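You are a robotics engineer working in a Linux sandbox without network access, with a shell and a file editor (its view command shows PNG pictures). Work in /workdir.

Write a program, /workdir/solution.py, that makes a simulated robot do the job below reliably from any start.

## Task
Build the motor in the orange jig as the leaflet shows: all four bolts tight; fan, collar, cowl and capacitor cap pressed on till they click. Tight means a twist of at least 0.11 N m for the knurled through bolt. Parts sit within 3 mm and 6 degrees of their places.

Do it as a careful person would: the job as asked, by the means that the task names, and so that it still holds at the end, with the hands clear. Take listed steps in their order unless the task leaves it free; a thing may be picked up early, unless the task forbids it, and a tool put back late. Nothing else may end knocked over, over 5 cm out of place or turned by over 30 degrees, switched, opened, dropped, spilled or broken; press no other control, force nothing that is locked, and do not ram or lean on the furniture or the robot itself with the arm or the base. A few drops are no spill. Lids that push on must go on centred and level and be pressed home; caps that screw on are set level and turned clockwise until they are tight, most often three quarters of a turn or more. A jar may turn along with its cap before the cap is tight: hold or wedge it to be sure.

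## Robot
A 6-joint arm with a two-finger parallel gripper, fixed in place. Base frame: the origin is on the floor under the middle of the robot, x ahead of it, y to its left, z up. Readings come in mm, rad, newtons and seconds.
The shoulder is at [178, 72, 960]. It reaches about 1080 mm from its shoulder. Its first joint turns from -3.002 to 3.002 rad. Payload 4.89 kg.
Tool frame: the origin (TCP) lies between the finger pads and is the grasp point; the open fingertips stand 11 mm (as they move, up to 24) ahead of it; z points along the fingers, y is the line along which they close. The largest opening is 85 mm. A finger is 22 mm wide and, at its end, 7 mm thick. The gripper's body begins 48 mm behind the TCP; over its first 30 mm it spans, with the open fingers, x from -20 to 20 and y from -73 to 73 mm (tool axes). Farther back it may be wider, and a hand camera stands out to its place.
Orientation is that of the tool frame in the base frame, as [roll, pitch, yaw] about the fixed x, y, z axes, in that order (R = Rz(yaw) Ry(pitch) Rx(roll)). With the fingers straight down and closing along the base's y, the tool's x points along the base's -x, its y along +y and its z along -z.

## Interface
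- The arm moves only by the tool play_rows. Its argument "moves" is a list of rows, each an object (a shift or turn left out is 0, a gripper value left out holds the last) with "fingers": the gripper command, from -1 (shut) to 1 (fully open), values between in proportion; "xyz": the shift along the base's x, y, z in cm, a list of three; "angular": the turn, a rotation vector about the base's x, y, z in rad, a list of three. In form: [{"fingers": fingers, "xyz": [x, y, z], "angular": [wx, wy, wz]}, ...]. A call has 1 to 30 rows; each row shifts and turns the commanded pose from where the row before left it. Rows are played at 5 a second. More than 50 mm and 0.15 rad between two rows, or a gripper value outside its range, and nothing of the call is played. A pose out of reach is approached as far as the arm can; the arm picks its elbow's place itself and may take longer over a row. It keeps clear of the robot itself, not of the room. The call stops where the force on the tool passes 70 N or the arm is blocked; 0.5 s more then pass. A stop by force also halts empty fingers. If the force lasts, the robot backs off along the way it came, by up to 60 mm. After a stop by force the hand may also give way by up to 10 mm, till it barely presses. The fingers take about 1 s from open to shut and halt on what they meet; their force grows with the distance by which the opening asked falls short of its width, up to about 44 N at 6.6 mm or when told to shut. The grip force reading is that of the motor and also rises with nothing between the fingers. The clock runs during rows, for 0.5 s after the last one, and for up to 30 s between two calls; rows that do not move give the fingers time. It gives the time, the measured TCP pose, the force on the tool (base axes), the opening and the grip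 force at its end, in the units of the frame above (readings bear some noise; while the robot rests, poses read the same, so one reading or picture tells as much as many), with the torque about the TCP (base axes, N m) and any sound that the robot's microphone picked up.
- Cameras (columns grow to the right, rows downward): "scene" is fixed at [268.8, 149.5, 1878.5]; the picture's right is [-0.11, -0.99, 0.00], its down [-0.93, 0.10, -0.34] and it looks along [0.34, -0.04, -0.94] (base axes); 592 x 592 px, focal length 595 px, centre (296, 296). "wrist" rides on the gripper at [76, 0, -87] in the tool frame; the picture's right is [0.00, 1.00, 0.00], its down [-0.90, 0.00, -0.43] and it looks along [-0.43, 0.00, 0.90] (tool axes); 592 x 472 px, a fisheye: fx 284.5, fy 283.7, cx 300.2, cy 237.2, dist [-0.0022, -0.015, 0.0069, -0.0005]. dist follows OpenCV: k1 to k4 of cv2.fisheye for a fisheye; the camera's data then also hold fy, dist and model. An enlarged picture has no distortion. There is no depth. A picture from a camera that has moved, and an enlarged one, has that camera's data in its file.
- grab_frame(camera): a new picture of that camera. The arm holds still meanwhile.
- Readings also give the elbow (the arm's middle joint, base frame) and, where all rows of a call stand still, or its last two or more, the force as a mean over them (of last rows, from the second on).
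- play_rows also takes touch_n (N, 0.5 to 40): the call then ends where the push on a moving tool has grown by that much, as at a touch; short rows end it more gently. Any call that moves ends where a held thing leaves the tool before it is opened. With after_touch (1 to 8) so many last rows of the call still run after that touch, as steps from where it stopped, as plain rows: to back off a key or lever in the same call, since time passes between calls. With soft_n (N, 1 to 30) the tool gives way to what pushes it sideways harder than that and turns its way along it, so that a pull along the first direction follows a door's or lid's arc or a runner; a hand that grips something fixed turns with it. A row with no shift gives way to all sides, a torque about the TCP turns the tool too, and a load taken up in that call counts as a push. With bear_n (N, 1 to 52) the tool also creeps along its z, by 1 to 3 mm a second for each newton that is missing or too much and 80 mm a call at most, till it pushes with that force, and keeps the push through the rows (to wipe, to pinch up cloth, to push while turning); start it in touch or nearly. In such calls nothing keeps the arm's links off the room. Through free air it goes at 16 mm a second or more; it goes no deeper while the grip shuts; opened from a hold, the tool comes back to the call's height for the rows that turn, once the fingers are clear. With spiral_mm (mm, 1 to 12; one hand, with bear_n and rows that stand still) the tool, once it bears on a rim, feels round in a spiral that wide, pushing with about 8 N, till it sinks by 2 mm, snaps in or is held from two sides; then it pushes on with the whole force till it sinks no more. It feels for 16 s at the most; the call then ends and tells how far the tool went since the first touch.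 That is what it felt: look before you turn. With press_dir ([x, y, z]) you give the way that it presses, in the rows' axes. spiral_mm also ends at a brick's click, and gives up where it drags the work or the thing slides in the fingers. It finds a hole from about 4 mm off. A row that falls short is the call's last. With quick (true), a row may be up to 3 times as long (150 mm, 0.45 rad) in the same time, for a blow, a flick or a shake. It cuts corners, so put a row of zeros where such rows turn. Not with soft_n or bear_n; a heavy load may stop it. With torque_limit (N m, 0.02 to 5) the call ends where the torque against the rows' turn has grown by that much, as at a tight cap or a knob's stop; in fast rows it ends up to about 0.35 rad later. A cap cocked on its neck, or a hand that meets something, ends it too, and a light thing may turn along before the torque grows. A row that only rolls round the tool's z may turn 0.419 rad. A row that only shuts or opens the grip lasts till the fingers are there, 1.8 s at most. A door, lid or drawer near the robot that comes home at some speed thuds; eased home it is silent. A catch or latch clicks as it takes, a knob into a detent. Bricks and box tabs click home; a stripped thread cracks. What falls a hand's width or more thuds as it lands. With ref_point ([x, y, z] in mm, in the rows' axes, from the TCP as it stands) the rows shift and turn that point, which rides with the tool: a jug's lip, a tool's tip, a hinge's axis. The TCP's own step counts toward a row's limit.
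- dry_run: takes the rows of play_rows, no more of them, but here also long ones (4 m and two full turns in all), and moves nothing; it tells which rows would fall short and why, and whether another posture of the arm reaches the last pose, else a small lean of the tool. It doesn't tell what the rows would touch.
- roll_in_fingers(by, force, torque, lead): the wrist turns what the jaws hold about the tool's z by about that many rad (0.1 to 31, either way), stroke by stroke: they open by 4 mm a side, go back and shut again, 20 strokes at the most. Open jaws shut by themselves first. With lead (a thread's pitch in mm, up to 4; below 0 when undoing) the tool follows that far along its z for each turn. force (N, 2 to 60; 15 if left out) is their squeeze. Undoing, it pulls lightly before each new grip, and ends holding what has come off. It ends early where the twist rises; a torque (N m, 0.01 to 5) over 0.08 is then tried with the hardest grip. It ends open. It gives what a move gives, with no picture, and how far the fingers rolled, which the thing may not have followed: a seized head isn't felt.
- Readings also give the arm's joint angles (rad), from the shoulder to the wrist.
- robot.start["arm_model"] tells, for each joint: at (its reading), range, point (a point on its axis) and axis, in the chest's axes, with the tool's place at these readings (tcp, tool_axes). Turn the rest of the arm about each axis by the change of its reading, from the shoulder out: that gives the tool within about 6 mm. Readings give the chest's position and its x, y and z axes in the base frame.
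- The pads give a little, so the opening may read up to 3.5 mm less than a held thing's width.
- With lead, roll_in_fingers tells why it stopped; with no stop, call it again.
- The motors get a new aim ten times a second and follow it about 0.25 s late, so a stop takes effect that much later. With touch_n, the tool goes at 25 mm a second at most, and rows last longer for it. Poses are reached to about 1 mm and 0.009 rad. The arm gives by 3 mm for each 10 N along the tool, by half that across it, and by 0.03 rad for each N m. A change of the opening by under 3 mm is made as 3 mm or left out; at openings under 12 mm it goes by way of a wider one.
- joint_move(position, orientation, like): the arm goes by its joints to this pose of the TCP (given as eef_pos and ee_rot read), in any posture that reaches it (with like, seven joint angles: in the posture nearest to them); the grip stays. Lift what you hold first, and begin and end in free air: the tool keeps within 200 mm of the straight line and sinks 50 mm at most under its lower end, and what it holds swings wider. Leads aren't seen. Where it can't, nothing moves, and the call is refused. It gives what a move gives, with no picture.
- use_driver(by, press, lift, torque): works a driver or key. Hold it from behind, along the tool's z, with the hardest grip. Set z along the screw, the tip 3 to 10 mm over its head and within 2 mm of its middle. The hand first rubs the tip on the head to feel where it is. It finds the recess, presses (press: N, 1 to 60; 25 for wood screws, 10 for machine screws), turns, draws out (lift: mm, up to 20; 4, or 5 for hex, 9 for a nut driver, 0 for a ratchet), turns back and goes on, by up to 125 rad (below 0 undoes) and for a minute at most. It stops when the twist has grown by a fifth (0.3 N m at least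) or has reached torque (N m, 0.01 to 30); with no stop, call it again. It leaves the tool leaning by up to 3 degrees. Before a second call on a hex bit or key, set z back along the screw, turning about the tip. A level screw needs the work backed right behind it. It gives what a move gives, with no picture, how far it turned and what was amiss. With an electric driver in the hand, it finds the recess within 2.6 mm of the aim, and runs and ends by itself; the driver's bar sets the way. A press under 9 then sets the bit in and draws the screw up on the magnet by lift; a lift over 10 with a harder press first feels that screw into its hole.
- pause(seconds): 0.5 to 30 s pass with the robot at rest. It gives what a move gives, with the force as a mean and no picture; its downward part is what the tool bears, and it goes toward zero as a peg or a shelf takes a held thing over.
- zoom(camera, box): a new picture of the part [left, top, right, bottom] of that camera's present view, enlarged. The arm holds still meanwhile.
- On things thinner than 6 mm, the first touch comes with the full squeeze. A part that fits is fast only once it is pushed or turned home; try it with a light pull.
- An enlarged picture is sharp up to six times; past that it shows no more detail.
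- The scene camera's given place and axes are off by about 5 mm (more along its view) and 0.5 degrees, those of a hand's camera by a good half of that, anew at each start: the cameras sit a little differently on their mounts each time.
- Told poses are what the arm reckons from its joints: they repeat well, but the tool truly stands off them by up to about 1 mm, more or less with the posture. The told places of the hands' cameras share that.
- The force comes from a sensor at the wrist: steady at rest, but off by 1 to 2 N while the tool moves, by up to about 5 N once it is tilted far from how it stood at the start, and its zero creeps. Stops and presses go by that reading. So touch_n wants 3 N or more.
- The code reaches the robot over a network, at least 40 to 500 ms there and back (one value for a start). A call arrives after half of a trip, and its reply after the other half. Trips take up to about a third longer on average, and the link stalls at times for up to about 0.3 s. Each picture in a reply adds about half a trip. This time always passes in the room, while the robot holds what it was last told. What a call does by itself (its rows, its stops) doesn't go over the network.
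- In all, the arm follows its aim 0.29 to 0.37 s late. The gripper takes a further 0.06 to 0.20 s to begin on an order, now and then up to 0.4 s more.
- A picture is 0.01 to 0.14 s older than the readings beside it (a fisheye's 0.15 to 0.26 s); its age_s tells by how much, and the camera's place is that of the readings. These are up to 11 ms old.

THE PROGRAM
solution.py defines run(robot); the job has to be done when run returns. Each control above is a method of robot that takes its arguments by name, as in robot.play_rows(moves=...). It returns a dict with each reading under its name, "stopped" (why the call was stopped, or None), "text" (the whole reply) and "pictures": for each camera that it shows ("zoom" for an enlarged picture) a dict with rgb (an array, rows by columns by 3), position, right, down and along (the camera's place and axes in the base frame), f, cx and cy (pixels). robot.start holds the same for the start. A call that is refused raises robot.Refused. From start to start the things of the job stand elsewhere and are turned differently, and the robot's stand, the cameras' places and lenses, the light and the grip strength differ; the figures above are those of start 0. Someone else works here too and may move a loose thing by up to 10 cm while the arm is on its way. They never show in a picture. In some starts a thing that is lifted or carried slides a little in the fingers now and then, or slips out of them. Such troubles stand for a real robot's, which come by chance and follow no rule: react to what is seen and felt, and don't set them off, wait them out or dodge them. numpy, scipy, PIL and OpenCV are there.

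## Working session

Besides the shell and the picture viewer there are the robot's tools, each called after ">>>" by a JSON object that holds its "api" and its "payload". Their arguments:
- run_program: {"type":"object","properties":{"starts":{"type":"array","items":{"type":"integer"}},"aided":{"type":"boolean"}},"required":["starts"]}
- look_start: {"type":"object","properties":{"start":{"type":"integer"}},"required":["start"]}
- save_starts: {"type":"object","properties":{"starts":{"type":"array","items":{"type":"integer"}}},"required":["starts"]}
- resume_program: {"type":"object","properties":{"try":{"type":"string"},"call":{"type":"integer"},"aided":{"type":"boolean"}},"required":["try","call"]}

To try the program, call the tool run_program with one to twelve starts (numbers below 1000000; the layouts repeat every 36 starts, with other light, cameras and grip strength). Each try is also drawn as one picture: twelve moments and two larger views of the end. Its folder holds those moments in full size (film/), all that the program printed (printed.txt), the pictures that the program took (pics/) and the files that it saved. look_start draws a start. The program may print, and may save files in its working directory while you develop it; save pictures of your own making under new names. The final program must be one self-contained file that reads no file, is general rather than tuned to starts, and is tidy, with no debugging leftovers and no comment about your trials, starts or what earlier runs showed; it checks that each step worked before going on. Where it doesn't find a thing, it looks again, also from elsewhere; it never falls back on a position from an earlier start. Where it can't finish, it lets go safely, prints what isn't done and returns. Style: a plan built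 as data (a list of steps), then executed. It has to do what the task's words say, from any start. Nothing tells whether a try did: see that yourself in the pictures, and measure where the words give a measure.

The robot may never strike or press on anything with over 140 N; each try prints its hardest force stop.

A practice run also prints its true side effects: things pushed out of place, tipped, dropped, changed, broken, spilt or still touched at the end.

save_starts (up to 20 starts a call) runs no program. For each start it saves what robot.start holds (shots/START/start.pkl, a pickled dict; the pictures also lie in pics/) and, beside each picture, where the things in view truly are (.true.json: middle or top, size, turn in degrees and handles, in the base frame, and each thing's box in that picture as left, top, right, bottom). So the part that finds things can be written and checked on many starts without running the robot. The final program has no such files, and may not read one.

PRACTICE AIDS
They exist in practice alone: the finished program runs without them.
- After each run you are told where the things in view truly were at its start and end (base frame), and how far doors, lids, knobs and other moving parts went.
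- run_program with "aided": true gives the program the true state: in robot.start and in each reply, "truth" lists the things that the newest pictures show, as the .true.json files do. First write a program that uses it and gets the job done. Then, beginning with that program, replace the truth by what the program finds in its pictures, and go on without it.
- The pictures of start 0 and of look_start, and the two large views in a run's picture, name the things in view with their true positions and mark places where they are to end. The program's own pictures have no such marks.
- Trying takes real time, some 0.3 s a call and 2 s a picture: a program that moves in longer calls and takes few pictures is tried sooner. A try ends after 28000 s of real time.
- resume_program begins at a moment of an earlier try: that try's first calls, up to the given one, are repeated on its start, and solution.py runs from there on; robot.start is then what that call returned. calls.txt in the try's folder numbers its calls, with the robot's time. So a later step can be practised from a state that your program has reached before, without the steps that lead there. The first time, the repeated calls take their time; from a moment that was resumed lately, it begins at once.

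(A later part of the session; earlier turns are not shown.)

```bash
cd /workdir && cat src/e_finder.py src/f_eye.py src/h_scout.py
```

```text
from d_bench import *  # dev

# ---------------------------------------------------------------- recognising things in pictures

FLAT, PROPPED = False, True


def on_its_side(shape, place, bearing):
    """The pose of a toppled thing whose thickest part rests on this place."""
    along, radius, slope, _ = shape.toppled
    axes = turn(bearing * UP) @ turn([0, QUARTER - slope, 0])
    return pose(place + radius * UP - along * axes[:, 2], axes)


def laid_flat(shape, at, table):
    """The pose on the bare table that is most like this one."""
    if lean_of(at) < LYING:
        return upright(np.r_[at[:2, 3], table], yaw_of(at))
    return on_its_side(shape, np.r_[apply(at, [0, 0, shape.toppled[0]])[:2], table], np.arctan2(at[1, 2], at[0, 2]))


def freedom(shape, at, propped):
    """How far, and along which axes, a fit may move a resting thing; a propped one may lie higher and aslant."""
    rise, lean = (4, 0.1) if propped else (0.3, 0.002)
    if lean_of(at) < LYING:
        return (5, 5, rise, lean, lean, 0.1 if shape.period else 1e-4), np.eye(3)
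    along = unit(at[:3, 2] * [1, 1, 0])
    spread = (5, 5, rise if propped else 0.03, 1e-4, lean if propped else 3e-4, 0.1)
    return spread, np.c_[along, np.cross(UP, along), UP]


def best_fit(views, shape, guesses, propped):
    fits = [fit(views, shape, guess, *freedom(shape, guess, propped)) for guess in guesses]
    return max(fits, key=lambda item: item[1])


def fit_near(views, shape, at, span):
    """The best pose within the span of this one and at its level, and how well it explains the pictures."""
    return best_fit(views, shape, search(views, shape, [at], span), FLAT)


def examine(view, shape, place, lying):
    """The pose of such a thing about this place that best explains the picture, and how well it does."""
    if lying:
        guesses = [on_its_side(shape, place, bearing) for bearing in np.arange(0, 2 * np.pi, 6 / shape.height)]
    else:
        guesses = [upright(place, yaw) for yaw in np.arange(0, shape.period or 1e-3, 4 / shape.radius)]
    return best_fit([view], shape, search([view], shape, guesses, 7 if lying else 3 + shape.radius / 15, keep=3), FLAT)


def along_streak(view, shape, ends):
    """The pose of a slender thing whose shank lies along this streak, and how well it explains the picture."""
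    spare = max(shape.height - np.linalg.norm(ends[1] - ends[0]), 1)
    guesses = [on_its_side(shape, start + (shape.toppled[0] - unseen) * level(bearing), bearing)
               for start, end in (ends, ends[::-1]) for unseen in np.arange(0, spare, 4)
               for bearing in np.arctan2(*(end - start)[1::-1]) + np.array([-0.04, 0, 0.04])]
    return best_fit([view], shape, search([view], shape, guesses, 4, keep=4), FLAT)


def likeness(view, shape, at, share):
    """How sure it is that the picture shows such a thing there. A lying one must also show its colour along its
    axis; the slender ones are shiny, and fewer of their edges are asked for."""
    if lean_of(at) < LYING:
        return share
    if not shape.toppled:
        return 0.0
    axis = apply(at, np.linspace(2, shape.height - 2, 16)[:, None] * UP)
    colour = cv2.blur(view.colour(shape.toppled[3][0][3]), (3, 3))
    colour = cv2.dilate(colour, np.ones((int(4 / view.grain(axis[8])) + 1,) * 2))
    coloured, bare = (sample(image, view.pixels(axis)) > 0.5 for image in (colour, view.bare(axis[8])))
    return share + (coloured * (0.2 + 0.15 * bare)).mean() - (0.15 if shape.slender else 0.35)


def rivals(shape, at):
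    """This pose and those that are easily mistaken for it: end for end, or turned by quarters."""
    if lean_of(at) > LYING:
        return [at, at @ pose([0, 0, 2 * shape.toppled[0]], turn([np.pi, 0, 0]))]
    return [at @ upright([0, 0, 0], k * QUARTER) for k in range(4 if shape.period > QUARTER else 1)]


def evidence(views, shape, at, share):
    """How many of the shape's edge points were found in the pictures."""
    return share * sum(len(view.edges_of(shape, at)[0]) for view in views)


def prop_up(views, shape, at, table):
    """The pose of a thing that may rest on others, and how well that explains the pictures. It may be nearer to
    the first picture's camera than `at`, and lean in the ways that this picture hardly shows."""
    lying, hull, found = lean_of(at) > LYING, shape.hull(), []
    middle = [0, 0, shape.toppled[0] if lying else shape.height]
    ray = unit(views[0].eye - apply(at, middle))
    ways = np.vstack([np.eye(3)[:2], 2 * ray])
    leans = grid((0.6, 0.3), 0.1, np.array([unit(np.cross(ray, at[:3, 2])), 0.45 * ray])) if lying else grid(0.4, 0.2)
    for best in rivals(shape, at):
        for span, some in ((9, leans), (3, leans[np.linalg.norm(leans, axis=1) < 0.3] / 3)):
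            guesses = [nudged(best, np.r_[0, 0, 0, lean], apply(best, middle)) for lean in some]
            guesses = [shifted(guess, ray * max(table + span - apply(guess, hull)[:, 2].min(), 0)) for guess in guesses]
            best, share = best_fit(views, shape, search(views, shape, guesses, span, ways, keep=6), PROPPED)
        found.append((best, share) if shape.toppled or lean_of(best) < LYING else (at, 0.0))
    return max(found, key=lambda item: evidence(views, shape, *item))


def tumbled(view, shape, place, levels):
    """The pose of a thing, seen about this place, that may lean far and lie at any of these levels."""
    ray, leans = (view.eye - place) / (view.eye - place)[2], grid(0.6, 0.24)
    guesses = [pose(place + (z - place[2]) * ray, turn(lean) @ turn(yaw * UP)) @ pose(-shape.colours[0][0] * UP)
               for z in levels for lean in leans[np.linalg.norm(leans, axis=1) < LYING]
               for yaw in np.arange(0, min(shape.period, QUARTER) or 1e-3, 8 / shape.radius)]
    at, share = best_fit([view], shape, search([view], shape, guesses, 16, keep=12), PROPPED)
    return at, share * (lean_of(at) < LYING)


def jig_in(view, levels):
    """The jig's pose, with its foot between these levels, and how well that explains the picture."""
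    shape, found = SHAPES["jig"], [(np.eye(4), 0.0)]
    for _, place in view.spots(shape.colours, np.mean(levels), 4, 3):
        ray = (view.eye - place) / (view.eye - place)[2]
        guesses = [upright(place + (z - place[2]) * ray, yaw)
                   for z in np.arange(*levels, 12 * view.grain(place)) for yaw in np.arange(0, QUARTER, 0.1)]
        found += [fit([view], shape, guess, (8, 8, 20, 0.002, 0.002, 0.1))
                  for guess in search([view], shape, guesses, 20, keep=3)]
    return max(found, key=lambda item: item[1])


def leaflet_in(views, frame):
    """The pose of the leaflet behind the jig: its white margin against the table."""
    margin = np.vstack([line((3, -200, 5), (3, 200, 5), 30)]
                       + [line((6, y, 10), (45, y, 72), 10) for y in (-205, 205)])[:, :3]
    outside = np.vstack([line((-9, -200, 0), (-9, 200, 0), 30)]
                        + [line((6, y, 10), (45, y, 72), 10) for y in (-222, 222)])[:, :3]
    shifts, best = grid((120, 250), 5, frame[:3, :2].T)[:, None], (0.0, None)
    for yaw in np.arange(-0.24, 0.25, 0.03):
        guess, scores = frame @ upright([240, 0, 0], yaw), 0
        for view in views:
            white, table = (sample(view.colour(name), view.pixels(apply(guess, points) + shifts))
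                            for name, points in (("pale", margin), ("not grey", outside)))
            scores = scores + (white * table).mean(1)
        if scores.max() > best[0]:
            best = scores.max(), shifted(guess, shifts[scores.argmax(), 0])
    return best[1] if best[0] > 0.3 else None
from e_finder import *  # dev

# ---------------------------------------------------------------- the hand's camera


class Eye:
    """Takes enlarged pictures with the wrist camera."""

    def __init__(self, arm):
        self.arm = arm
        picture = arm.robot.start["pictures"]["wrist"]
        self.mount = inverse(arm.tool) @ told_pose(picture)
        self.f, self.centre = picture["f"], np.array([picture["cx"], picture["cy"]])
        self.size = np.array(picture["rgb"].shape[1::-1])

    def look(self, point, radius, screens=()):
        """A picture of what lies within the radius of this point."""
        camera = self.arm.tool @ self.mount
        x, y, z = apply(inverse(camera), point)
        middle = self.centre + self.f * np.arctan2(np.hypot(x, y), z) * unit(np.array([x, y]))
        half = np.clip(self.f * np.arctan(radius / np.linalg.norm([x, y, z])), 40, self.size[1] / 2 - 1)
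        middle = np.clip(middle, half, self.size - half)
        reply = self.arm.robot.zoom(camera="wrist", box=[int(v) for v in (*(middle - half), *(middle + half))])
        fingers = (self.arm.tool, finger_solids(self.arm.opening))
        return View(reply["pictures"]["zoom"], camera, [fingers, *screens])

    def viewpoint(self, point, height, heading, slant, tilt):
        """The tool pose from which the camera, this high above the point, sees it at this heading and slant."""
        axes = hand_axes(heading, tilt)
        camera = point + height * (UP - np.tan(slant) * level(heading))
        return pose(camera - axes @ self.mount[:3, 3], axes)
from g_hands import *  # dev

# ---------------------------------------------------------------- looking for things

SOUGHT = ["rack", "rear shield", "front shield", "stator", "cowl", "fan", "capacitor", "rotor", "bearing", "bearing",
          "washer", "sleeve", "cap", "collar"]
TWINS = {"front shield": "rear shield", "rear shield": "front shield"}
STATIONS = [(150, -135), (150, 135), (150, 400), (-90, 400), (-90, 135), (-90, -135), (-90, -400), (150, -400)]
# Each further round of looking comes from another side and asks less of a match.
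ROUNDS = [(0.0, 0.66), (0.9, 0.58), (-0.9, 0.5), (2.2, 0.47)]
CERTAIN = 0.79
# Heading, slant and tilt of the views of the jig from which the camera's mount is measured.
MOUNT_VIEWS = [(0, 0.3, 0), (1.5, 0.3, 0), (-1.5, 0.3, 0), (0, 0.75, 0.45), (0, -0.15, -0.45), (0, -0.05, 0),
               (1, 0.7, 0.4)]


def find_jig(arm, eye):
    """The jig's rough pose, with x away from the robot."""
    start, scene = arm.tool, arm.robot.start["pictures"]["scene"]
    levels = (start[2, 3] - 450, start[2, 3] - 100)
    for swing in (0, 0.7, -0.7, 1.4, -1.4):
        if swing:
            arm.move(shifted(upright([0, 0, 0], swing) @ start, 100 * UP))
            scene = arm.robot.grab_frame(camera="scene")["pictures"]["scene"]
        at, share = jig_in(View(scene, told_pose(scene)), levels)
        if share < 0.7:
            at, share = jig_in(eye.look(apply(arm.tool @ eye.mount, [0, 0, 300]), 600), levels)
        if share > 0.6:
            bearing = np.arctan2(*(at[:3, 3] - arm.shoulder)[1::-1])
            return upright(at[:3, 3], bearing + wrap(yaw_of(at) - bearing, QUARTER))
    raise Trouble("the jig is not to be seen")


class Scout:
    """Finds out where the things on the bench are."""

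    def __init__(self, hands):
        self.hands, self.arm, self.eye, self.bench = hands, hands.arm, hands.eye, hands.bench

    def go_and_see(self, point, height, heading):
        """Moves the camera this high over the table, to where it sees the point as steeply as the arm allows."""
        point = np.array([point[0], point[1], self.bench.table])
        outward = np.arctan2(*(point - self.arm.shoulder)[1::-1])
        tools = [self.eye.viewpoint(point, height, outward + share * wrap(heading - outward), slant, tilt)
                 for slant, tilt in ((0.2, 0), (0.35, 0), (0.45, 0.15), (0.6, 0.3), (0.75, 0.45), (0.9, 0.6))
                 for share in (1, 0.5)]
        balls = hand_balls(FULL_OPENING, tip_ahead(FULL_OPENING))
        free = [tool for tool in filter(self.arm.reaches, tools) if self.hands.lowest([tool], balls, 20) <= tool[2, 3]]
        if free or height > 450:
            self.hands.travel(free[0] if free else self.hands.within_reach(tools[-1]), FULL_OPENING)
        else:
            self.go_and_see(point, height + 60, heading)

    def measure_jig(self):
        """Finds the jig exactly, and with it the table's height and the true mount of the camera."""
        bench, jig = self.bench, self.bench.one("jig")
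        self.go_and_see(jig.middle, 390, yaw_of(jig.at))
        at, share = jig_in(self.eye.look(jig.middle, 160), (bench.table - 70, bench.table + 70))
        if share < 0.4:
            raise Trouble("the jig is not where it seemed to be")
        at = upright(at[:3, 3], yaw_of(jig.at) + wrap(yaw_of(at) - yaw_of(jig.at), QUARTER))
        middle, views = apply(at, [0, 0, 20]), []
        for heading, slant, tilt in MOUNT_VIEWS:
            tool = self.eye.viewpoint(middle, 260 * np.cos(slant), yaw_of(at) + heading, slant, tilt)
            self.hands.travel(self.hands.within_reach(tool))
            views.append(self.eye.look(middle, 100))
        fix, at, share = calibrate(views, jig.shape, at)
        self.hands.note("calibrated", fix[:3, 3], at[:3, 3], share)  # dev
        if share < 0.6:
            raise Trouble("the views of the jig do not agree")
        self.eye.mount = self.eye.mount @ fix
        jig.at, bench.frame, bench.table = at, at, at[2, 3]

    def candidates(self, view, thing, lost_at):
        """Poses in which the thing may be in this picture, the likeliest first. Near where it was lost, it may also
        rest on others."""
        shape, bench, found = thing.shape, self.bench, []
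        feet = () if lost_at is None else bench.ledges(lost_at)
        postures = [False, True] if thing.astray and shape.toppled else [shape.slender]
        for foot in {0, *feet, REST_HEIGHT * (thing.kind == "washer")}:
            for lying in postures:
                colours = shape.toppled[3] if lying else shape.colours
                size, top = max(outer for _, _, outer, _ in colours), colours[0][0] * UP
                apart = thing.astray and not foot
                spots = view.spots(colours, bench.table + foot, np.clip(size / 18, 1, 3), 25, apart)
                free = [place for score, place in spots if score > (0.15 if apart else 0.3) and bench.spans(place)
                        and view.shows(place[None] + top, 12)[0] and bench.gap(place + top) > 1
                        and (foot not in feet or bench.gap(place) < 3)]
                for place in free[:2 if thing.kind == "rotor" else 4]:
                    at, share = examine(view, shape, place, lying)
                    found.append((likeness(view, shape, at, share) - 0.15 * (foot in feet), at))
        if thing.astray and shape.slender:
            for ends in [ends for ends in view.streaks("grey", bench.table, 32) if bench.spans(ends).all()][:2]:
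                at, share = along_streak(view, shape, ends)
                found.append((likeness(view, shape, at, share), at))
        if feet and shape.radius > 30 and all(worth < 0.6 for worth, _ in found):
            levels = bench.table + np.arange(15, max(feet) + 61, 25)
            near = [place for _, place in view.spots(shape.colours[:1] + shape.colours[-1:], levels.mean(), 3, 25)
                    if np.linalg.norm((place - lost_at)[:2]) < 130]
            found += [tumbled(view, shape, place + shape.colours[0][0] * UP, levels)[::-1] for place in near[:2]]
        return [at for worth, at in sorted(found, key=lambda item: -item[0])[:3] if worth > 0.3]

    def recognise(self, wide, thing, lost_at, sure):
        """Looks closely at the thing's candidates. Returns how well the best one matches, its pose and its
        picture; these two are None if there is none that matches better than `sure`."""
        shape, best = thing.shape, (sure, None, None)
        for thing.at in self.candidates(wide, thing, lost_at):
            close = self.hands.look_at(thing, 30 if thing.kind == "washer" else 12)
            at, share = fit_near([close], shape, thing.at, 3)
            worth = likeness(close, shape, at, share)
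            if 0.2 < worth < CERTAIN and (thing.lying or thing.astray):
                other, share = prop_up([close], shape, at, self.bench.table)
                if likeness(close, shape, other, share) > worth + 0.08:
                    at, worth = other, likeness(close, shape, other, share) - 0.04
            if thing.kind in TWINS and fit_near([close], SHAPES[TWINS[thing.kind]], at, 4)[1] > worth:
                continue
            self.hands.seen("scan", close, thing, at, worth)  # dev
            if worth > best[0] and close.edges_of(shape, at)[2] > 0.5 and self.bench.admits(shape, at):
                best = worth, at, close
            if best[0] > CERTAIN:
                break
        return best

    def scan(self, point, height, heading, sought, sure, lost_at=None):
        """Looks round the point for the sought things, and moves those it recognises to the bench."""
        bench, unsure = self.bench, {}
        self.go_and_see(point, height, heading)
        wide = self.eye.look(np.array([point[0], point[1], bench.table]), 0.72 * height)
        for thing in list(sought):
            wide.screens = wide.screens[:1] + bench.screens()
            worth, at, close = self.recognise(wide, thing, lost_at, sure)
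            if close:
                sought.remove(thing)
                self.enter(thing, at, close)
                flat = lean_of(at) < 0.01 and (at[2, 3] < bench.table + 1 or bench.on_rest(thing))
                if thing.kind == "stator" or thing.loose and not (flat and worth > CERTAIN):
                    unsure[thing] = max(sure - 0.12, 0.4) if flat else 0.4
        for thing, enough in unsure.items():
            if self.size_up(thing) < enough:
                thing.astray = True
                bench.things.remove(thing)
                sought.append(thing)
        return wide

    def enter(self, thing, at, view):
        """Puts a thing that was found on the bench, with what belongs to it."""
        bench = self.bench
        thing.at, thing.astray, thing.socket, thing.loose = at, False, 0.0, thing.kind != "rack"
        bench.things.append(thing)
        if thing.kind == "rack":
            for slot in RACK_SLOTS:
                bench.add("bolt", at @ pose([*slot, RACK_FLOOR]), True, BOLT_SOCKET)
        if thing.kind == "washer" and abs(at[2, 3] - bench.table - REST_HEIGHT) < 3:
            bench.things = bench.others(*bench.all("rest"))
            view.screens = view.screens[:1] + bench.screens()
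            rest, _ = examine(view, SHAPES["rest"], np.r_[at[:2, 3], bench.table], False)
            bench.add("rest", rest, False)

    def size_up(self, thing):
        """Measures a thing from several sides, since it may rest on others or be the other way round.
        Returns how well it matches."""
        shape, table = thing.shape, self.bench.table
        views, bearing = [], np.arctan2(*(thing.middle - self.arm.shoulder)[1::-1])
        for heading in (bearing, bearing + 1.1, bearing - 1.1):
            self.go_and_see(thing.middle - 35 * level(heading), thing.middle[2] - table + 205, heading)
            views.append(self.hands.look_at(thing, 20))
        at, share = thing.at, 0.0
        for first in range(3):
            if share < 0.52:
                propped = prop_up(views[first:] + views[:first], shape, at, table)
                at, share = max((at, share), propped, key=lambda item: item[1])
        flat = laid_flat(shape, at, table + REST_HEIGHT * self.bench.on_rest(thing))
        settled, its_share = best_fit(views, shape, [flat], FLAT)
        hull = apply(at, shape.hull())
        doubt = 1.0 if hull[:, 2].min() < table - 3.5 else 0.03 if self.bench.holds_up(thing, at) else 0.15
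        if its_share > share - doubt or np.linalg.norm(hull - apply(flat, shape.hull()), axis=1).max() < 3:
            at, share = settled, its_share
        for view in views: self.hands.seen("size", view, thing, at, share)  # dev
        thing.at = at
        return min(share + thing.shine, np.mean([likeness(view, shape, at, share) for view in views]))

    def sweep(self, sought):
        """Goes over the whole table until the sought things and the leaflet are found."""
        bench, views = self.bench, []
        for turned, sure in ROUNDS:
            for station in STATIONS:
                if not sought and bench.all("leaflet"):
                    return
                view = self.scan(apply(bench.frame, [*station, 0]), 390, yaw_of(bench.frame) + turned, sought, sure)
                views = views[-1:] + [view]
                if len(views) > 1 and not bench.all("leaflet"):
                    leaflet = leaflet_in(views, bench.frame)
                    if leaflet is not None:
                        bench.add("leaflet", leaflet, False)
            for thing in sought:
                thing.astray = thing.kind != "rack"
        if sought:
            raise Trouble("not to be seen: " + ", ".join(thing.kind for thing in sought))

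    def survey(self):
        self.bench.things = self.bench.all("jig")
        self.sweep([Thing(kind, None) for kind in SOUGHT])

    def find_again(self, thing, seat=None):
        """Looks for a part that is astray: on its seat, round where it was last known, then everywhere."""
        bench, last, middle = self.bench, thing.at, thing.middle
        bearing = np.arctan2(*(middle - self.arm.shoulder)[1::-1])
        for expected in (seat, self.hands.home if thing.socket else None):
            if expected is not None and np.linalg.norm((expected - last)[:2, 3]) < 70:
                thing.at = expected
                self.go_and_see(thing.middle, thing.middle[2] - bench.table + 260, bearing)
                if self.hands.locate(thing, 4, PROPPED) and thing.at[2, 3] > expected[2, 3] - 4:
                    return
        thing.astray = True
        bench.things.remove(thing)
        sought = [thing]
        try:
            for turned, sure in ROUNDS[:3]:
                if sought:
                    self.scan(middle, 350, bearing + turned, sought, sure, middle)
            self.sweep(sought)
        finally:
            if sought:
                thing.at = last
                bench.things.append(thing)
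```

```bash
cd /workdir && cat src/g_hands.py
```

```text
from f_eye import *  # dev

# ---------------------------------------------------------------- handling

# The pitches and offsets of grasps, the handiest first.
END_STYLES = [(0, 0), (0.25, 0), (-0.25, 0), (0, 4.5), (0, -4.5), (0.5, 0), (-0.5, 0), (0.25, 4), (-0.25, -4),
              (0.75, 0), (-0.75, 0)]
SIDE_STYLES = [(pitch, 0) for pitch in (0.785, 0.6, 0.95, 1.2, 1.5, -1.5, -1.2, -0.95, -0.7, 1.95, -1.95, 2.2, -2.2)]
ENDWISE_STYLES = [(QUARTER, aside) for aside in (0, 6, -6)]
# How far back from a grasp the hand's room is checked.
APPROACH = (0, 7, 15, 23, 31, 40, 50, 60, 70, 83, 98, 115)
PRESS_FORCES = (13, 21, 29, 37, 45, 52)
TURNS = np.arange(24) * np.pi / 12


def alike(shape, at):
    """The poses in which the shape looks as it does in this one."""
    return [at @ upright([0, 0, 0], yaw) for yaw in (np.arange(0, 6.28, shape.period) if shape.period else TURNS)]


def likeliest(misses):
    """Where to try for a hole next, after these places were tried in vain."""
    aims = grid(4, 0.33)
    odds = np.exp(-np.linalg.norm(aims, axis=1))
    for miss in misses:
        odds *= 1 - 0.9 * np.exp(-(np.linalg.norm(aims - miss, axis=1) / 1.2) ** 2)
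    return aims[odds.argmax()]


class Hands:
    """Takes, carries and sets down the things on the bench."""

    def __init__(self, arm, eye, bench):
        self.arm, self.eye, self.bench = arm, eye, bench
        self.held = self.grasp = self.in_hand = self.as_taken = self.home = self.gripped = None

    # -- moving

    def within_reach(self, tool):
        inward = -unit((tool[:3, 3] - self.arm.shoulder) * [1, 1, 0])
        return next(filter(self.arm.reaches, (shifted(tool, far * inward) for far in range(0, 300, 4))), tool)

    def swept(self, balls, way):
        """These balls of the hand, with those of the arm, at each pose of the way."""
        return np.concatenate([carried(balls, way), [self.arm.links(tool) for tool in way]], 1)

    def lowest(self, way, balls, gap):
        """For each pose of the way, the least height of the tool that leaves this gap."""
        swept, others = self.swept(balls, way), self.bench.others(self.held)
        low = gap - self.bench.headroom(swept)
        high = low + 384

        def free(lift):
            return self.bench.room(swept + lift[:, None, None] * [0, 0, 1, 0], others, gap) >= gap

        high = np.where(free(low), low, high)
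        for _ in range(6):
            middle = (low + high) / 2
            clear = free(middle)
            low, high = np.where(clear, low, middle), np.where(clear, middle, high)
        return high + [step[2, 3] for step in way]

    def balls(self, opening=None):
        """Balls that cover the hand, on its way to this opening, and what it holds."""
        openings = (self.arm.opening, opening or self.arm.opening)
        hull = apply(self.in_hand, self.held.shape.hull()) if self.held else np.zeros((0, 3))
        return np.vstack([hand_balls(max(openings), tip_ahead(min(openings))), np.c_[hull, np.zeros(len(hull))]])

    def travel(self, goal, opening=None):
        """Goes to the goal clear of everything. A part is carried low, and round things rather than over them."""
        arm, balls = self.arm, self.balls(opening)
        across = (goal[:3, 3] - arm.place) * [1, 1, 0]
        swing = np.linalg.norm(turn_vector(goal[:3, :3] @ arm.tool[:3, :3].T))
        straight = arm.way(goal, int(max(np.linalg.norm(across) / 18, 6 * swing, 2)))
        if self.held is None:
            route = self.lifted(straight, balls, 20, 0, max(arm.place[2], goal[2, 3]))
        else:
            bulges = np.linalg.norm(across) * np.array([0, 0.15, -0.15, 0.3, -0.3, 0.5, -0.5])
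            route = min((self.carry_route(straight, balls, bulge * unit(np.cross(UP, across))) for bulge in bulges),
                        key=lambda option: option[0])[1]
        arm.follow([route[:1], route[1:], [goal]], step=25 if self.held else 45, opening=opening)

    def lifted(self, way, balls, gap, steepness, heights):
        """The way, raised from these heights to leave the gap, and drawn in where it would be out of reach."""
        route, apart = way, np.abs(np.subtract.outer(*[np.arange(len(way))] * 2))
        for _ in range(2):
            least = self.lowest(route, balls, gap)
            heights = np.maximum(heights, (least - steepness * np.maximum(apart - 1, 0)).max(1))
            raised = [shifted(step, (height - step[2, 3]) * UP) for step, height in zip(way, heights)]
            route = [self.within_reach(step) for step in raised]
            if np.allclose(route, raised):
                break
        return route

    def carry_route(self, straight, balls, bulge):
        """The way, bent sideways by the bulge and following the heights of the things below: (cost, poses)."""
        way = [shifted(step, np.sin(s) * bulge) for step, s in zip(straight, np.linspace(0, np.pi, len(straight)))]
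        route = self.lifted(way, balls, 14, 45, self.bench.table)
        places = np.array([step[:3, 3] for step in route])
        astray = np.linalg.norm((places - np.array(way)[:, :3, 3])[:, :2], axis=1) + 50 * ~self.bench.spans(places, 50)
        lengths = np.linalg.norm(np.gradient(places[:, :2], axis=0), axis=1)
        return (lengths * (self.bench.headroom(carried(balls, route)) + 20 + 10 * astray)).sum(), route

    def rise(self, by):
        self.arm.follow([[self.within_reach(shifted(self.arm.tool, by * UP))]], step=15)

    def draw_out(self):
        """Draws the hand back, or else aside, from under what overhangs it; returns that shift."""
        tool, balls, others = self.arm.tool, self.balls(), self.bench.others(self.held)

        def gap(shift):
            far = np.linalg.norm(shift)
            way = [shifted(tool, min(gone, far) * unit(shift) + max(gone - far, 0) * UP) for gone in range(6, 160, 6)]
            return self.bench.room(self.swept(balls, way), others, 2.5).min() - 0.02 * far

        backward = [-unit(tool[:3, 2] * [1, 1, steep]) for steep in (1, 0.25)]
        sideways = [level(bearing) + 0.3 * UP for bearing in TURNS[::2]]
        best = max((far * way for far in (0, 12, 25, 40, 60) for way in backward), key=gap)
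        if gap(best) < 0.7:
            aside = max((far * way for far in (8, 16, 30, 50) for way in sideways), key=gap)
            best = aside if gap(aside) > gap(best) + 0.7 else best
        if best.any():
            self.note("drawn out", best, gap(0 * best), gap(best))  # dev
            self.arm.follow([[shifted(tool, best)]], step=10)
        return best

    # -- looking

    def look_at(self, thing, margin):
        reach = max(thing.shape.radius, thing.shape.height / 2)
        return self.eye.look(thing.middle, reach + margin, self.bench.screens(thing, self.held))

    def locate(self, thing, span, propped=FLAT):
        """Measures afresh where a resting thing is; tells whether it was found within the span."""
        view, shape = self.look_at(thing, span + 6), thing.shape
        at, share = fit_near([view], shape, thing.at, span)
        if propped and share < 0.8:
            raised = search([view], shape, [shifted(thing.at, z * UP) for z in range(-2, 16, 2)], span, keep=3)
            other, better = best_fit([view], shape, raised, PROPPED)
            if better > max(share + 0.1, 0.62):
                at, share = other, better
        self.seen("locate", view, thing, at, share)  # dev
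        thing.astray = share < 0.47 - thing.shine
        if not thing.astray:
            thing.at = at
        return not thing.astray

    def in_sight(self, thing):
        """Whether most of the thing can be seen from where the camera is."""
        eye, points = (self.arm.tool @ self.eye.mount)[:3, 3], thing.shape.edges[:, :3]
        screens = [(self.arm.tool, finger_solids(self.arm.opening)), *self.bench.screens(thing)]
        return screened(screens, apply(thing.at, points), eye).mean() < 0.4

    def check_hold(self, doubtful=False):
        """Measures afresh how the part sits in the fingers, in which it may have slid or turned. A picture tells
        little of how far off a slender part is, so short of doubt that is taken to slide downward only."""
        thing, tool, shape = self.held, self.arm.tool, self.held.shape
        if abs(self.arm.opening - self.gripped) > 2.5:
            raise Trouble(f"the {thing.kind} has slipped in the fingers")
        earlier, thing.at = thing.at, tool @ self.in_hand
        view, axes = self.look_at(thing, 12), tool[:3, :3]
        at, share = fit([view], shape, thing.at, (0.3, 0.6, 0.15, 0.003, 0.002, 0.01), axes, (5, 3, 2))
        if share < 0.8:
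            pads, best = apply(tool, [0, 0, tip_ahead(self.gripped) - 5]), share + 0.12
            lever = np.linalg.norm(apply(at, shape.edges[:, :3]) - pads, axis=1).max()
            tilts = np.linspace(-0.2, 0.2, 2 * int(0.13 * lever) + 3)
            guesses = [nudged(at, np.array([0, 0, 0, roll, tilt, 0]), pads, axes) for tilt in tilts
                       for roll in (0, -0.02, 0.02, -0.04, 0.04) if not roll or shape.slender or abs(tilt) < 0.001]
            guesses += [at @ upright([0, 0, 0], twist) for twist in np.arange(-12, 13) * 0.03 if shape.period]
            wary = shape.slender and not doubtful and share > 0.3
            if wary:
                ways, play = unit(UP + thing.at[:3, :3] @ earlier[2, :3])[None], 0.5
            else:
                ways, play = axes[:, [0, 2]].T, 2.0
            for guess in search([view], shape, guesses, 10, ways, keep=4):
                slid, better = fit([view], shape, guess, play * np.array([1, 1, 1, 0.008, 0.02, 0.02]), axes)
                self.seen("hold-loose", view, thing, slid, better)  # dev
                risen = (apply(slid @ inverse(tool @ self.as_taken), pads) - pads)[2]
                worth = better - (2.5 if wary else 0.5) * lean_of(inverse(thing.at) @ slid) - 0.08 * max(risen - 0.5, 0)
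                if worth > best:
                    at, share, best = slid, better, worth
        self.seen("hold", view, thing, at, share)  # dev
        if share < min(0.25, 0.5 * view.edges_of(shape, at)[2]):
            raise Trouble(f"the {thing.kind} is not seen in the fingers")
        thing.at, self.in_hand = at, inverse(tool) @ at
        return view

    def drift(self, view, mark):
        """The shift by which a fixed thing seems off its place in this picture, from the arm's present posture."""
        view.screens = view.screens[:1] + self.bench.screens(mark)
        at, share = fit([view], mark.shape, mark.at, (1, 1, 0.2, 0.002, 0.002, 0.005), reaches=(6, 3, 2))
        self.seen("mark", view, mark, at, share)  # dev
        enough = np.clip(1.2 * view.edges_of(mark.shape, at)[2], 0.15, 0.5)
        return at @ inverse(mark.at) if share > enough else np.eye(4)

    # -- choosing a grasp

    def needs_pinch(self, thing):
        """A thin part that lies flat can only be nipped by the pads' corners."""
        return thing.shape.height < 3 and not self.bench.on_rest(thing)

    def grasps(self, thing, pitch, aside):
        if pitch == QUARTER:
            return [endwise_grasp(azimuth, grip, aside, roll) for grip in FACE_GRIPS[thing.kind] for azimuth in TURNS
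                    for roll in (QUARTER, -QUARTER)]
        if thing.lying:
            return [Grasp(azimuth, pitch, *grip) for grip in SIDE_GRIPS[thing.kind] for azimuth in TURNS]
        width, height = END_GRIPS[thing.kind]
        if self.needs_pinch(thing):
            return [Grasp(azimuth, pitch, width, HEADROOM + 0.3, aside=3.5 * np.sign(pitch) * np.cos(pitch))
                    for azimuth in TURNS if abs(pitch) > 0.4]
        azimuths = TURNS[::12] if thing.kind == "stator" else TURNS
        return [Grasp(azimuth, pitch, width, height, aside=aside) for azimuth in azimuths]

    def merit(self, grasp, at, others, socket=0.0):
        """How good the grasp is with the part at this pose, and for lifting it straight out of a socket there;
        below zero if it won't do."""
        tool = at @ grasp.hand
        if tilt_of(tool) > 1.2 or not all(map(self.arm.reaches, (shifted(tool, (socket + 15) * UP), backed(tool, 45)))):
            return -1.0
        balls = self.swept(grasp.balls, [backed(tool, back) for back in APPROACH])
        gap = self.bench.room(balls, others, 6).min()
        shut = self.bench.room(carried(grasp.pads, [tool]), others, 1).min()
        if gap < 0.7 or shut < 0 or self.bench.headroom(balls).min() < HEADROOM:
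            return -1.0
        return gap + 9 - 3 * tilt_of(tool) - 0.2 * abs(grasp.aside) - 0.6 * abs(self.arm.roll(tool))

    def choose_grasp(self, thing, seats, release, others=None, suits=lambda grasp: True):
        """The best grasp that has room both where the part is and `release` over one of the seats, with that seat."""
        others, best = self.bench.others(thing) if others is None else others, (-np.inf, None, None)
        for style in SIDE_STYLES + ENDWISE_STYLES if thing.lying else END_STYLES:
            options = [(self.merit(grasp, thing.at, others, thing.socket), grasp)
                       for grasp in self.grasps(thing, *style) if suits(grasp)]
            options = [(here - grasp.drawback - 5 * thing.in_vain.count(grasp.style), grasp)
                       for here, grasp in options if here > 0]
            for here, grasp in sorted(options, key=lambda option: -option[0])[:5 if thing.shape.period else 2]:
                there = [self.merit(grasp, shifted(seat, release * UP), others) for seat in seats]
                if max(there) > 0 and here + max(there) > best[0]:
                    best = here + max(there), grasp, seats[np.argmax(there)]
            if best[0] > 24:
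                break
        return best[1:]

    # -- taking and putting

    def standoff(self, thing, grasp):
        """How far back along its axis the tool is clear of the part."""
        tool = thing.at @ grasp.hand
        top = apply(thing.at, thing.shape.hull())[:, 2].max()
        return (top - carried(grasp.balls, [tool])[0, :, 2].min() + 8) / -tool[2, 2]

    def straddle(self, thing, grasp):
        """Brings the open fingers down on both sides of the part."""
        arm, back = self.arm, min(self.standoff(thing, grasp), 70)
        self.travel(self.within_reach(backed(thing.at @ grasp.hand, back + 45)), grasp.opening)
        if not self.locate(thing, 10):
            raise Trouble(f"the {thing.kind} is not where it was")
        arm.move(self.within_reach(backed(thing.at @ grasp.hand, back)), step=25)
        if self.in_sight(thing) and not self.locate(thing, 3):
            raise Trouble(f"the {thing.kind} is not where it was")
        tool = thing.at @ grasp.hand
        snug = grasp.opening - grasp.width < 3
        for aside in (0, 0.6, -0.6, 0, 1.2, -1.2) if snug else (0, 0):
            start = shifted(backed(tool, back), aside * tool[:3, 1])
            arm.trim(start, 0.35 if snug else 0.7)
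            touched = arm.feel((tool[2, 3] - arm.place[2]) / tool[2, 2] * tool[:3, 2], 7, 5)
            if not touched or arm.place[2] < tool[2, 3] + 2:
                return
            arm.move(start, step=10)
        thing.astray = True
        thing.in_vain.append(grasp.style)
        raise Trouble(f"the fingers met something beside the {thing.kind}")

    def take(self, thing, grasp):
        arm = self.arm
        self.straddle(thing, grasp)
        pinch = self.needs_pinch(thing)
        if pinch:
            arm.feel(-4 * UP, 3, 1)
            arm.set_opening(grasp.width + 2)
        arm.set_opening(grasp.width - 2 if pinch else 0)
        miss = inverse(arm.tool) @ thing.at @ grasp.hand
        if pinch:
            arm.shift(6 * UP, 3)
            arm.set_opening(0)
        if abs(arm.opening - grasp.width + 1) > 3:
            arm.set_opening(grasp.opening)
            thing.astray = True
            thing.in_vain.append(grasp.style)
            raise Trouble(f"the fingers missed the {thing.kind}")
        self.held, self.grasp, self.home, self.gripped, arm.loaded = thing, grasp, thing.at, arm.opening, True
        self.in_hand = pose(miss[:3, 3] * [1, 0, 1], turn(turn_vector(miss[:3, :3]) * [0, 1, 0])) @ inverse(grasp.hand)
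        self.as_taken = self.in_hand
        if not thing.socket:
            self.home = shifted(self.home, self.draw_out() * [1, 1, 0])
        self.rise(thing.socket + 14)
        self.check_hold()

    def over(self, seat, height):
        """The tool pose that holds the part this high over its seat."""
        return shifted(seat, height * UP) @ inverse(self.in_hand)

    def above(self, seat):
        """How high the held part is over its seat."""
        return (self.arm.tool @ self.in_hand)[2, 3] - seat[2, 3]

    def lower(self, seat, entry, release, mark=None):
        """Carries the part over its seat and lowers it to `release` or less, feeling for the way in below `entry`.
        `mark` is a thing that the seat belongs to and that is to be seen from there."""
        arm, misses = self.arm, []
        self.travel(self.over(seat, entry + 14))
        view = self.check_hold()
        if mark:
            seat = self.drift(view, mark) @ seat
        for attempt in range(14):
            start = shifted(self.over(seat, entry + 6), likeliest(misses))
            arm.move(start, step=12)
            arm.trim(start)
            arm.feel(-(entry + 8.5) * UP, 8 if self.grasp.width > 39 else 6, 3)
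            self.note("lowered", self.above(seat), (arm.tool @ self.in_hand - seat)[:2, 3], arm.force)  # dev
            if self.above(seat) > release and attempt % 3 == 0:
                self.check_hold(doubtful=attempt > 3)
            if self.above(seat) <= release:
                return
            misses.append((arm.tool @ self.in_hand - seat)[:3, 3] * [1, 1, 0])
            arm.shift((entry + 6 - self.above(seat)) * UP, 10)
        self.held.in_vain.append(self.grasp.style)
        raise Trouble(f"the {self.held.kind} does not go in")

    def release(self):
        self.held, self.arm.loaded = None, False
        self.arm.set_opening(self.grasp.opening)

    def let_go(self, seat):
        thing = self.held
        self.release()
        thing.at = seat
        back = min(self.standoff(thing, self.grasp), 70) + 25
        self.arm.follow([[self.within_reach(backed(self.arm.tool, back))]], step=15)

    def press(self, thing, seat):
        """Pushes on the part's top with the fingertips, harder and harder, until it clicks."""
        arm, others, clicks = self.arm, self.bench.others(thing), self.arm.clicks
        grasp = max((Grasp(azimuth, 0, 11, thing.shape.height, play=0) for azimuth in TURNS),
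                    key=lambda grasp: self.merit(grasp, seat, others))
        if self.merit(grasp, seat, others) < 0:
            raise Trouble(f"there is no room to press the {thing.kind}")
        start = backed(seat @ grasp.hand, 18)
        self.travel(start, grasp.opening)
        arm.trim(start)
        arm.feel(-21 * UP, 5, 3)
        self.note("touched", arm.place[2] - start[2, 3] + 18)  # dev
        for force in PRESS_FORCES:
            if arm.clicks > clicks or arm.place[2] > start[2, 3] - 10:
                break
            arm.play([row()] * 4, bear_n=force)
            self.note("pressed", force, arm.place[2] - start[2, 3] + 18, arm.force)  # dev
        arm.shift(20 * UP, 10)
        self.rise(25)

    def put_back(self):
        """Sets the held part down where it came from; failing that, on an open place, by feel alone."""
        arm, thing = self.arm, self.held
        self.rise(20)
        try:
            self.lower(self.home, thing.socket + 30, max(thing.socket - 15, 0) or 45)
        except Dropped:
            raise
        except Trouble:
            at = arm.tool @ self.in_hand
            lowest = apply(at, thing.shape.hull())[:, 2].min()
            spot = self.bench.open_spots(thing, arm.shoulder)[0]
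            self.travel(shifted(arm.tool, spot - [at[0, 3], at[1, 3], lowest - 50]))
            arm.feel(-70 * UP, 6, 4)
        self.let_go(arm.tool @ self.in_hand)

    def withdraw(self):
        """After a trouble: puts back what is still held, and lifts the hand clear."""
        arm, thing = self.arm, self.held
        if thing:
            arm.rest(1.0)
            thing.at, thing.astray = arm.tool @ self.in_hand, True
            if arm.opening > max(self.gripped - 6, self.gripped / 2):
                self.put_back()
            else:
                self.release()
        self.draw_out()
        self.rise(max(self.bench.table + 200 - arm.place[2], 30))
```

```bash
cd /workdir && cat src/i_job.py
```

```text
from h_scout import *  # dev

# ---------------------------------------------------------------- the plan


@dataclass
class Step:
    """action: the method of Job that does it. A part's seat lies at `offset`, turned by `yaw`, in the frame of the
    step named by `on`. It can first meet something `entry` over its seat, and may be let go `release` over it."""
    action: str
    name: str
    kind: str = ""
    on: str = ""
    offset: tuple = (0, 0, 0)
    entry: float = 0.0
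    release: float = 2.0
    yaw: float = 0.0
    mark: str = ""


PLAN = [
    Step("measure", "jig"),
    Step("survey", "parts"),
    Step("clear", "room in the jig"),
    Step("place", "front shield", "front shield", "jig", (0, 0, 34), entry=7),
    Step("place", "front bearing", "bearing", "front shield", (0, 0, 13), entry=5, release=3.5),
    Step("place", "stator", "stator", "front shield", (0, 0, 8), entry=8, yaw=-QUARTER),
    Step("stand", "rotor upright in the rack", "rotor"),
    Step("place", "rotor", "rotor", "front shield", (0, 0, -27), entry=56, release=20, mark="stator"),
    Step("place", "sleeve", "sleeve", "rotor", (0, 0, 88), entry=70, release=22),
    Step("place", "rear bearing", "bearing", "rotor", (0, 0, 107), entry=51, release=6),
    Step("place", "washer", "washer", "rotor", (0, 0, 116), entry=42, release=6),
    Step("place", "rear shield", "rear shield", "stator", (0, 0, 68), entry=55),
    *(Step("place", f"bolt {k + 1}", "bolt", "rear shield", (*hole, -69.2), entry=78, release=20, mark="rear shield")
      for k, hole in enumerate(BOLT_HOLES)),
    *(Step("tighten", f"bolt {k} tight", on=f"bolt {k}") for k in (1, 3, 2, 4)),
    Step("press", "fan", "fan", "rear shield", (0, 0, 22.8), entry=32, release=5),
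    Step("press", "collar", "collar", "rear shield", (0, 0, 45), entry=11, release=5),
    Step("press", "cowl", "cowl", "rear shield", (0, 0, 2.8), entry=52, release=6, mark="rear shield"),
    Step("place", "capacitor", "capacitor", "stator", (*CUP, 9), entry=25, release=8),
    Step("press", "capacitor cap", "cap", "capacitor", (0, 0, 48), entry=8, release=3.5),
    Step("leave", "hands clear"),
]
TRIES = 7
# A bolt: the grip that clears the shaft, the twist (N m), the thread's pitch and its length (rad).
BOLT_GRIP, BOLT_TWIST, BOLT_PITCH, BOLT_THREAD = (14.8, 87), 0.18, 0.8, 8 * np.pi


class Job:
    """Carries out the steps of the plan; each can be tried again after a trouble."""

    def __init__(self, robot):
        self.arm = Arm(robot)
        self.eye = Eye(self.arm)
        self.bench = self.hands = self.scout = self.seat = None
        self.parts, self.earlier_clicks = {}, 0
        self.troubles = (Trouble, robot.Refused, ArithmeticError, LookupError, TypeError, ValueError, cv2.error)

    def do(self, step):
        """Tries the step until it has worked; returns whether it did."""
        self.seat, self.earlier_clicks = None, self.arm.clicks
        for attempt in range(TRIES):
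            try:
                if attempt:
                    self.recover(step)
                getattr(self, step.action)(step)
                return True
            except self.troubles as trouble:
                print(f"{step.name}: {trouble}")
        return False

    def recover(self, step):
        if self.hands:
            self.hands.withdraw()
            for thing in [thing for thing in self.bench.things if thing.astray]:
                self.scout.find_again(thing, self.seat if thing is self.parts.get(step.name) else None)

    def give_up(self):
        """Puts down what is held and lifts the hand clear, as far as that can be done."""
        for _ in range(3 if self.hands else 0):
            try:
                return self.hands.withdraw()
            except self.troubles as trouble:
                print(f"letting go: {trouble}")

    # -- getting ready

    def measure(self, step):
        self.bench = Bench(find_jig(self.arm, self.eye))
        self.hands = Hands(self.arm, self.eye, self.bench)
        self.scout = Scout(self.hands)
        self.scout.measure_jig()
        self.parts[step.name] = self.bench.one("jig")

    def survey(self, step):
        self.scout.survey()

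    def clear(self, step):
        """Moves the parts that lie where the motor is to stand, or that it would leave no room to take."""
        bench, rotor = self.bench, self.bench.one("rotor")
        if np.abs(apply(inverse(bench.frame) @ rotor.at, rotor.shape.hull())[:, :2]).max(1).min() < 75:
            self.stand(step)
        motor = {"jig": bench.one("jig")}
        for later in (later for later in PLAN if later.kind):
            fixed = [thing for thing in bench.things if not thing.loose or thing.socket] + list(motor.values())
            for thing in (thing for thing in bench.all(later.kind) if not thing.socket):
                nearer = shifted(thing.at, 4 * unit((bench.frame[:3, 3] - thing.middle) * [1, 1, 0]))
                if not self.hands.choose_grasp(thing, [nearer], 1.0, fixed)[0]:
                    self.set_aside(thing, self.make_room)
            if later.on:
                motor[later.name] = Thing(later.kind, motor[later.on].at @ upright(later.offset, later.yaw))

    def stand(self, step):
        """Stands the rotor in the rack's hole, long end up, where it can be taken from above."""
        hands, rotor, rack = self.hands, self.bench.one("rotor"), self.bench.one("rack")
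        if not rotor.lying:
            return
        self.scout.go_and_see(rack.at[:3, 3], 230, yaw_of(self.bench.frame))
        hands.locate(rack, 4)
        rack.astray, self.parts[step.name] = False, rotor
        seats = alike(rotor.shape, rack.at @ pose([0, 0, RACK_FLOOR]))
        self.bring(rotor, seats, ROTOR_SOCKET, 25, lambda grasp: grasp.width > 40 and 0 < grasp.pitch < 1, rack)
        hands.let_go(self.seat)
        if not hands.locate(rotor, 3):
            raise Trouble("the rotor does not stand in the rack")
        rotor.socket = ROTOR_SOCKET

    # -- moving parts

    def open_places(self, thing):
        """Poses on free parts of the table, from which the part is easy to take."""
        spots = self.bench.open_spots(thing, self.arm.shoulder)
        if thing.lying:
            return [on_its_side(thing.shape, spot, np.arctan2(*(spot - self.arm.shoulder)[1::-1]) + turned)
                    for spot in spots for turned in np.r_[TURNS[5:10], -TURNS[5:10]]]
        return [upright(spot, yaw) for spot in spots for yaw in TURNS]

    def set_aside(self, thing, choose):
        """Moves a part to an open place, with a grasp from `choose`; returns whether there was one."""
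        grasp, place = choose(thing, self.open_places(thing), 1.0)
        if grasp:
            self.hands.note("aside", thing.kind, grasp.pitch, grasp.width)  # dev
            self.hands.take(thing, grasp)
            self.hands.lower(place, 0.0, 6.0)
            self.hands.let_go(place)
            thing.socket = 0.0
            if not self.hands.locate(thing, 10):
                raise Trouble(f"the {thing.kind} did not stay where it was put")
        return bool(grasp)

    def make_room(self, thing, seats, release, suits=lambda grasp: True):
        """Chooses a grasp and a seat, and first sets aside the loose parts that would be in the way."""
        hands, bench, ends = self.hands, self.bench, np.array([thing.middle, seats[0][:3, 3]])
        away = {other: np.linalg.norm(ends - other.middle, axis=1).min()
                for other in bench.others(thing) if other.loose and not other.socket}
        near = sorted((other for other in away if away[other] < 220), key=away.get)
        for cleared in [[]] + [[other] for other in near[:5]] + [near]:
            grasp, seat = hands.choose_grasp(thing, seats, release, bench.others(thing, *cleared), suits)
            if grasp and not cleared:
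                return grasp, seat
            if grasp:
                poses = (thing.at, shifted(seat, release * UP))
                in_the_way = [other for other in cleared if min(hands.merit(grasp, at, [other]) for at in poses) < 0]
                if all(self.set_aside(other, hands.choose_grasp) for other in in_the_way):
                    return hands.choose_grasp(thing, seats, release, bench.others(thing), suits)
        return None, None

    def bring(self, thing, seats, entry, release, suits=lambda grasp: True, mark=None):
        """Takes the part and lowers it onto one of the seats, by way of an open place if no grasp suits both."""
        grasp, seat = self.make_room(thing, seats, release, suits)
        if not grasp and not thing.socket and self.set_aside(thing, self.make_room):
            grasp, seat = self.make_room(thing, seats, release, suits)
        if not grasp:
            thing.astray = not thing.socket
            raise Trouble(f"there is no room to take the {thing.kind}")
        self.seat = seat
        self.hands.note("grasp", thing.kind, grasp.pitch, grasp.aside, grasp.width)  # dev
        self.hands.take(thing, grasp)
        self.hands.lower(seat, entry, release, mark)

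    # -- assembling

    def part_and_seats(self, step):
        if step.name not in self.parts:
            free = [thing for thing in self.bench.all(step.kind) if thing.loose]
            self.parts[step.name] = min(free, key=lambda thing: np.linalg.norm(thing.middle - self.bench.frame[:3, 3]))
        thing = self.parts[step.name]
        return thing, alike(thing.shape, self.parts[step.on].at @ upright(step.offset, step.yaw))

    @staticmethod
    def sits(thing, seat, proud=0.0):
        """Whether the part was last seen on this seat, or no more than `proud` over it."""
        x, y, z = (thing.at - seat)[:3, 3]
        turned = wrap(yaw_of(thing.at) - yaw_of(seat), thing.shape.period) if thing.shape.period else 0.0
        slack = 3.0 if thing.shape.slender else 1.6
        level_enough = lean_of(thing.at) < min(0.07, 2 / thing.shape.radius)
        return np.hypot(x, y) < 2.4 and -slack < z < slack + proud and level_enough and abs(turned) < 0.07

    def accept(self, thing, seat):
        """Checks that the part sits on its seat, and notes where exactly."""
        if not self.sits(thing, seat):
            self.hands.note("askew", (thing.at - seat)[:3, 3], lean_of(thing.at))  # dev
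            raise Trouble(f"the {thing.kind} does not sit right")
        yaw = yaw_of(seat) + (wrap(yaw_of(thing.at) - yaw_of(seat), thing.shape.period) if thing.shape.period else 0.0)
        thing.at, thing.loose = upright(np.r_[thing.middle[:2], seat[2, 3]], yaw), False

    def put_on(self, thing, seats, step):
        self.bring(thing, seats, step.entry, step.release, mark=self.parts.get(step.mark))
        felt_home = abs(self.hands.above(self.seat)) < 2.2
        self.hands.let_go(self.seat)
        thing.socket = step.entry
        if not (felt_home and self.hands.locate(thing, 3) or self.hands.locate(thing, 3, PROPPED)):
            raise Trouble(f"the {thing.kind} is not on its seat")

    def place(self, step):
        thing, seats = self.part_and_seats(step)
        if thing.kind == "rotor":
            self.stand(step)
        if not self.sits(thing, seats[0]):
            self.put_on(thing, seats, step)
        self.accept(thing, seats[0])

    def tighten(self, step):
        """Rolls the bolt's head between the fingers until its thread is used up and the twist is reached."""
        arm, hands, bolt = self.arm, self.hands, self.parts[step.on]
        bolt.at = upright(bolt.at[:3, 3], np.arctan2(*(bolt.middle - arm.shoulder)[1::-1]))
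        hands.straddle(bolt, Grasp(0.0, 0.0, *BOLT_GRIP))
        for _ in range(4):
            reply = arm.note(arm.robot.roll_in_fingers(by=31, force=15, torque=BOLT_TWIST, lead=BOLT_PITCH))
            turned = min(reply.get("fingers rolled", 0.0), BOLT_THREAD - bolt.turned)
            bolt.at, bolt.turned = shifted(bolt.at, -BOLT_PITCH * turned / (2 * np.pi) * UP), bolt.turned + turned
            if reply["stopped"]:
                break
        hands.rise(40)
        if "torque asked" not in (reply["stopped"] or ""):
            raise Trouble("the bolt does not come tight")
        if bolt.turned < 0.75 * BOLT_THREAD:
            raise Trouble("the bolt binds before its head is down")

    @property
    def clicked(self):
        return self.arm.clicks > self.earlier_clicks

    def press(self, step):
        """Puts the part on, and presses it until it has clicked."""
        thing, seats = self.part_and_seats(step)
        if not self.clicked:
            self.put_on(thing, seats, step)
            if not self.sits(thing, seats[0], step.release):
                raise Trouble(f"the {thing.kind} does not sit right")
        if not self.clicked:
            self.hands.press(thing, self.seat)
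        if not self.clicked:
            raise Trouble(f"the {thing.kind} does not click")
        thing.at = self.seat  # dev
        self.hands.locate(thing, 3, PROPPED)  # dev
        self.hands.note("FINAL", (thing.at - self.seat)[:3, 3])  # dev
        thing.at, thing.loose, thing.astray = self.seat, False, False

    def leave(self, step):
        self.hands.rise(80)


def run(robot):
    job = Job(robot)
    for done, step in enumerate(PLAN):
        print_step(job, step)  # dev
        if not job.do(step):
            job.give_up()
            print("Not done: " + ", ".join(step.name for step in PLAN[done:]))
            return
    print("The motor is built.")
```

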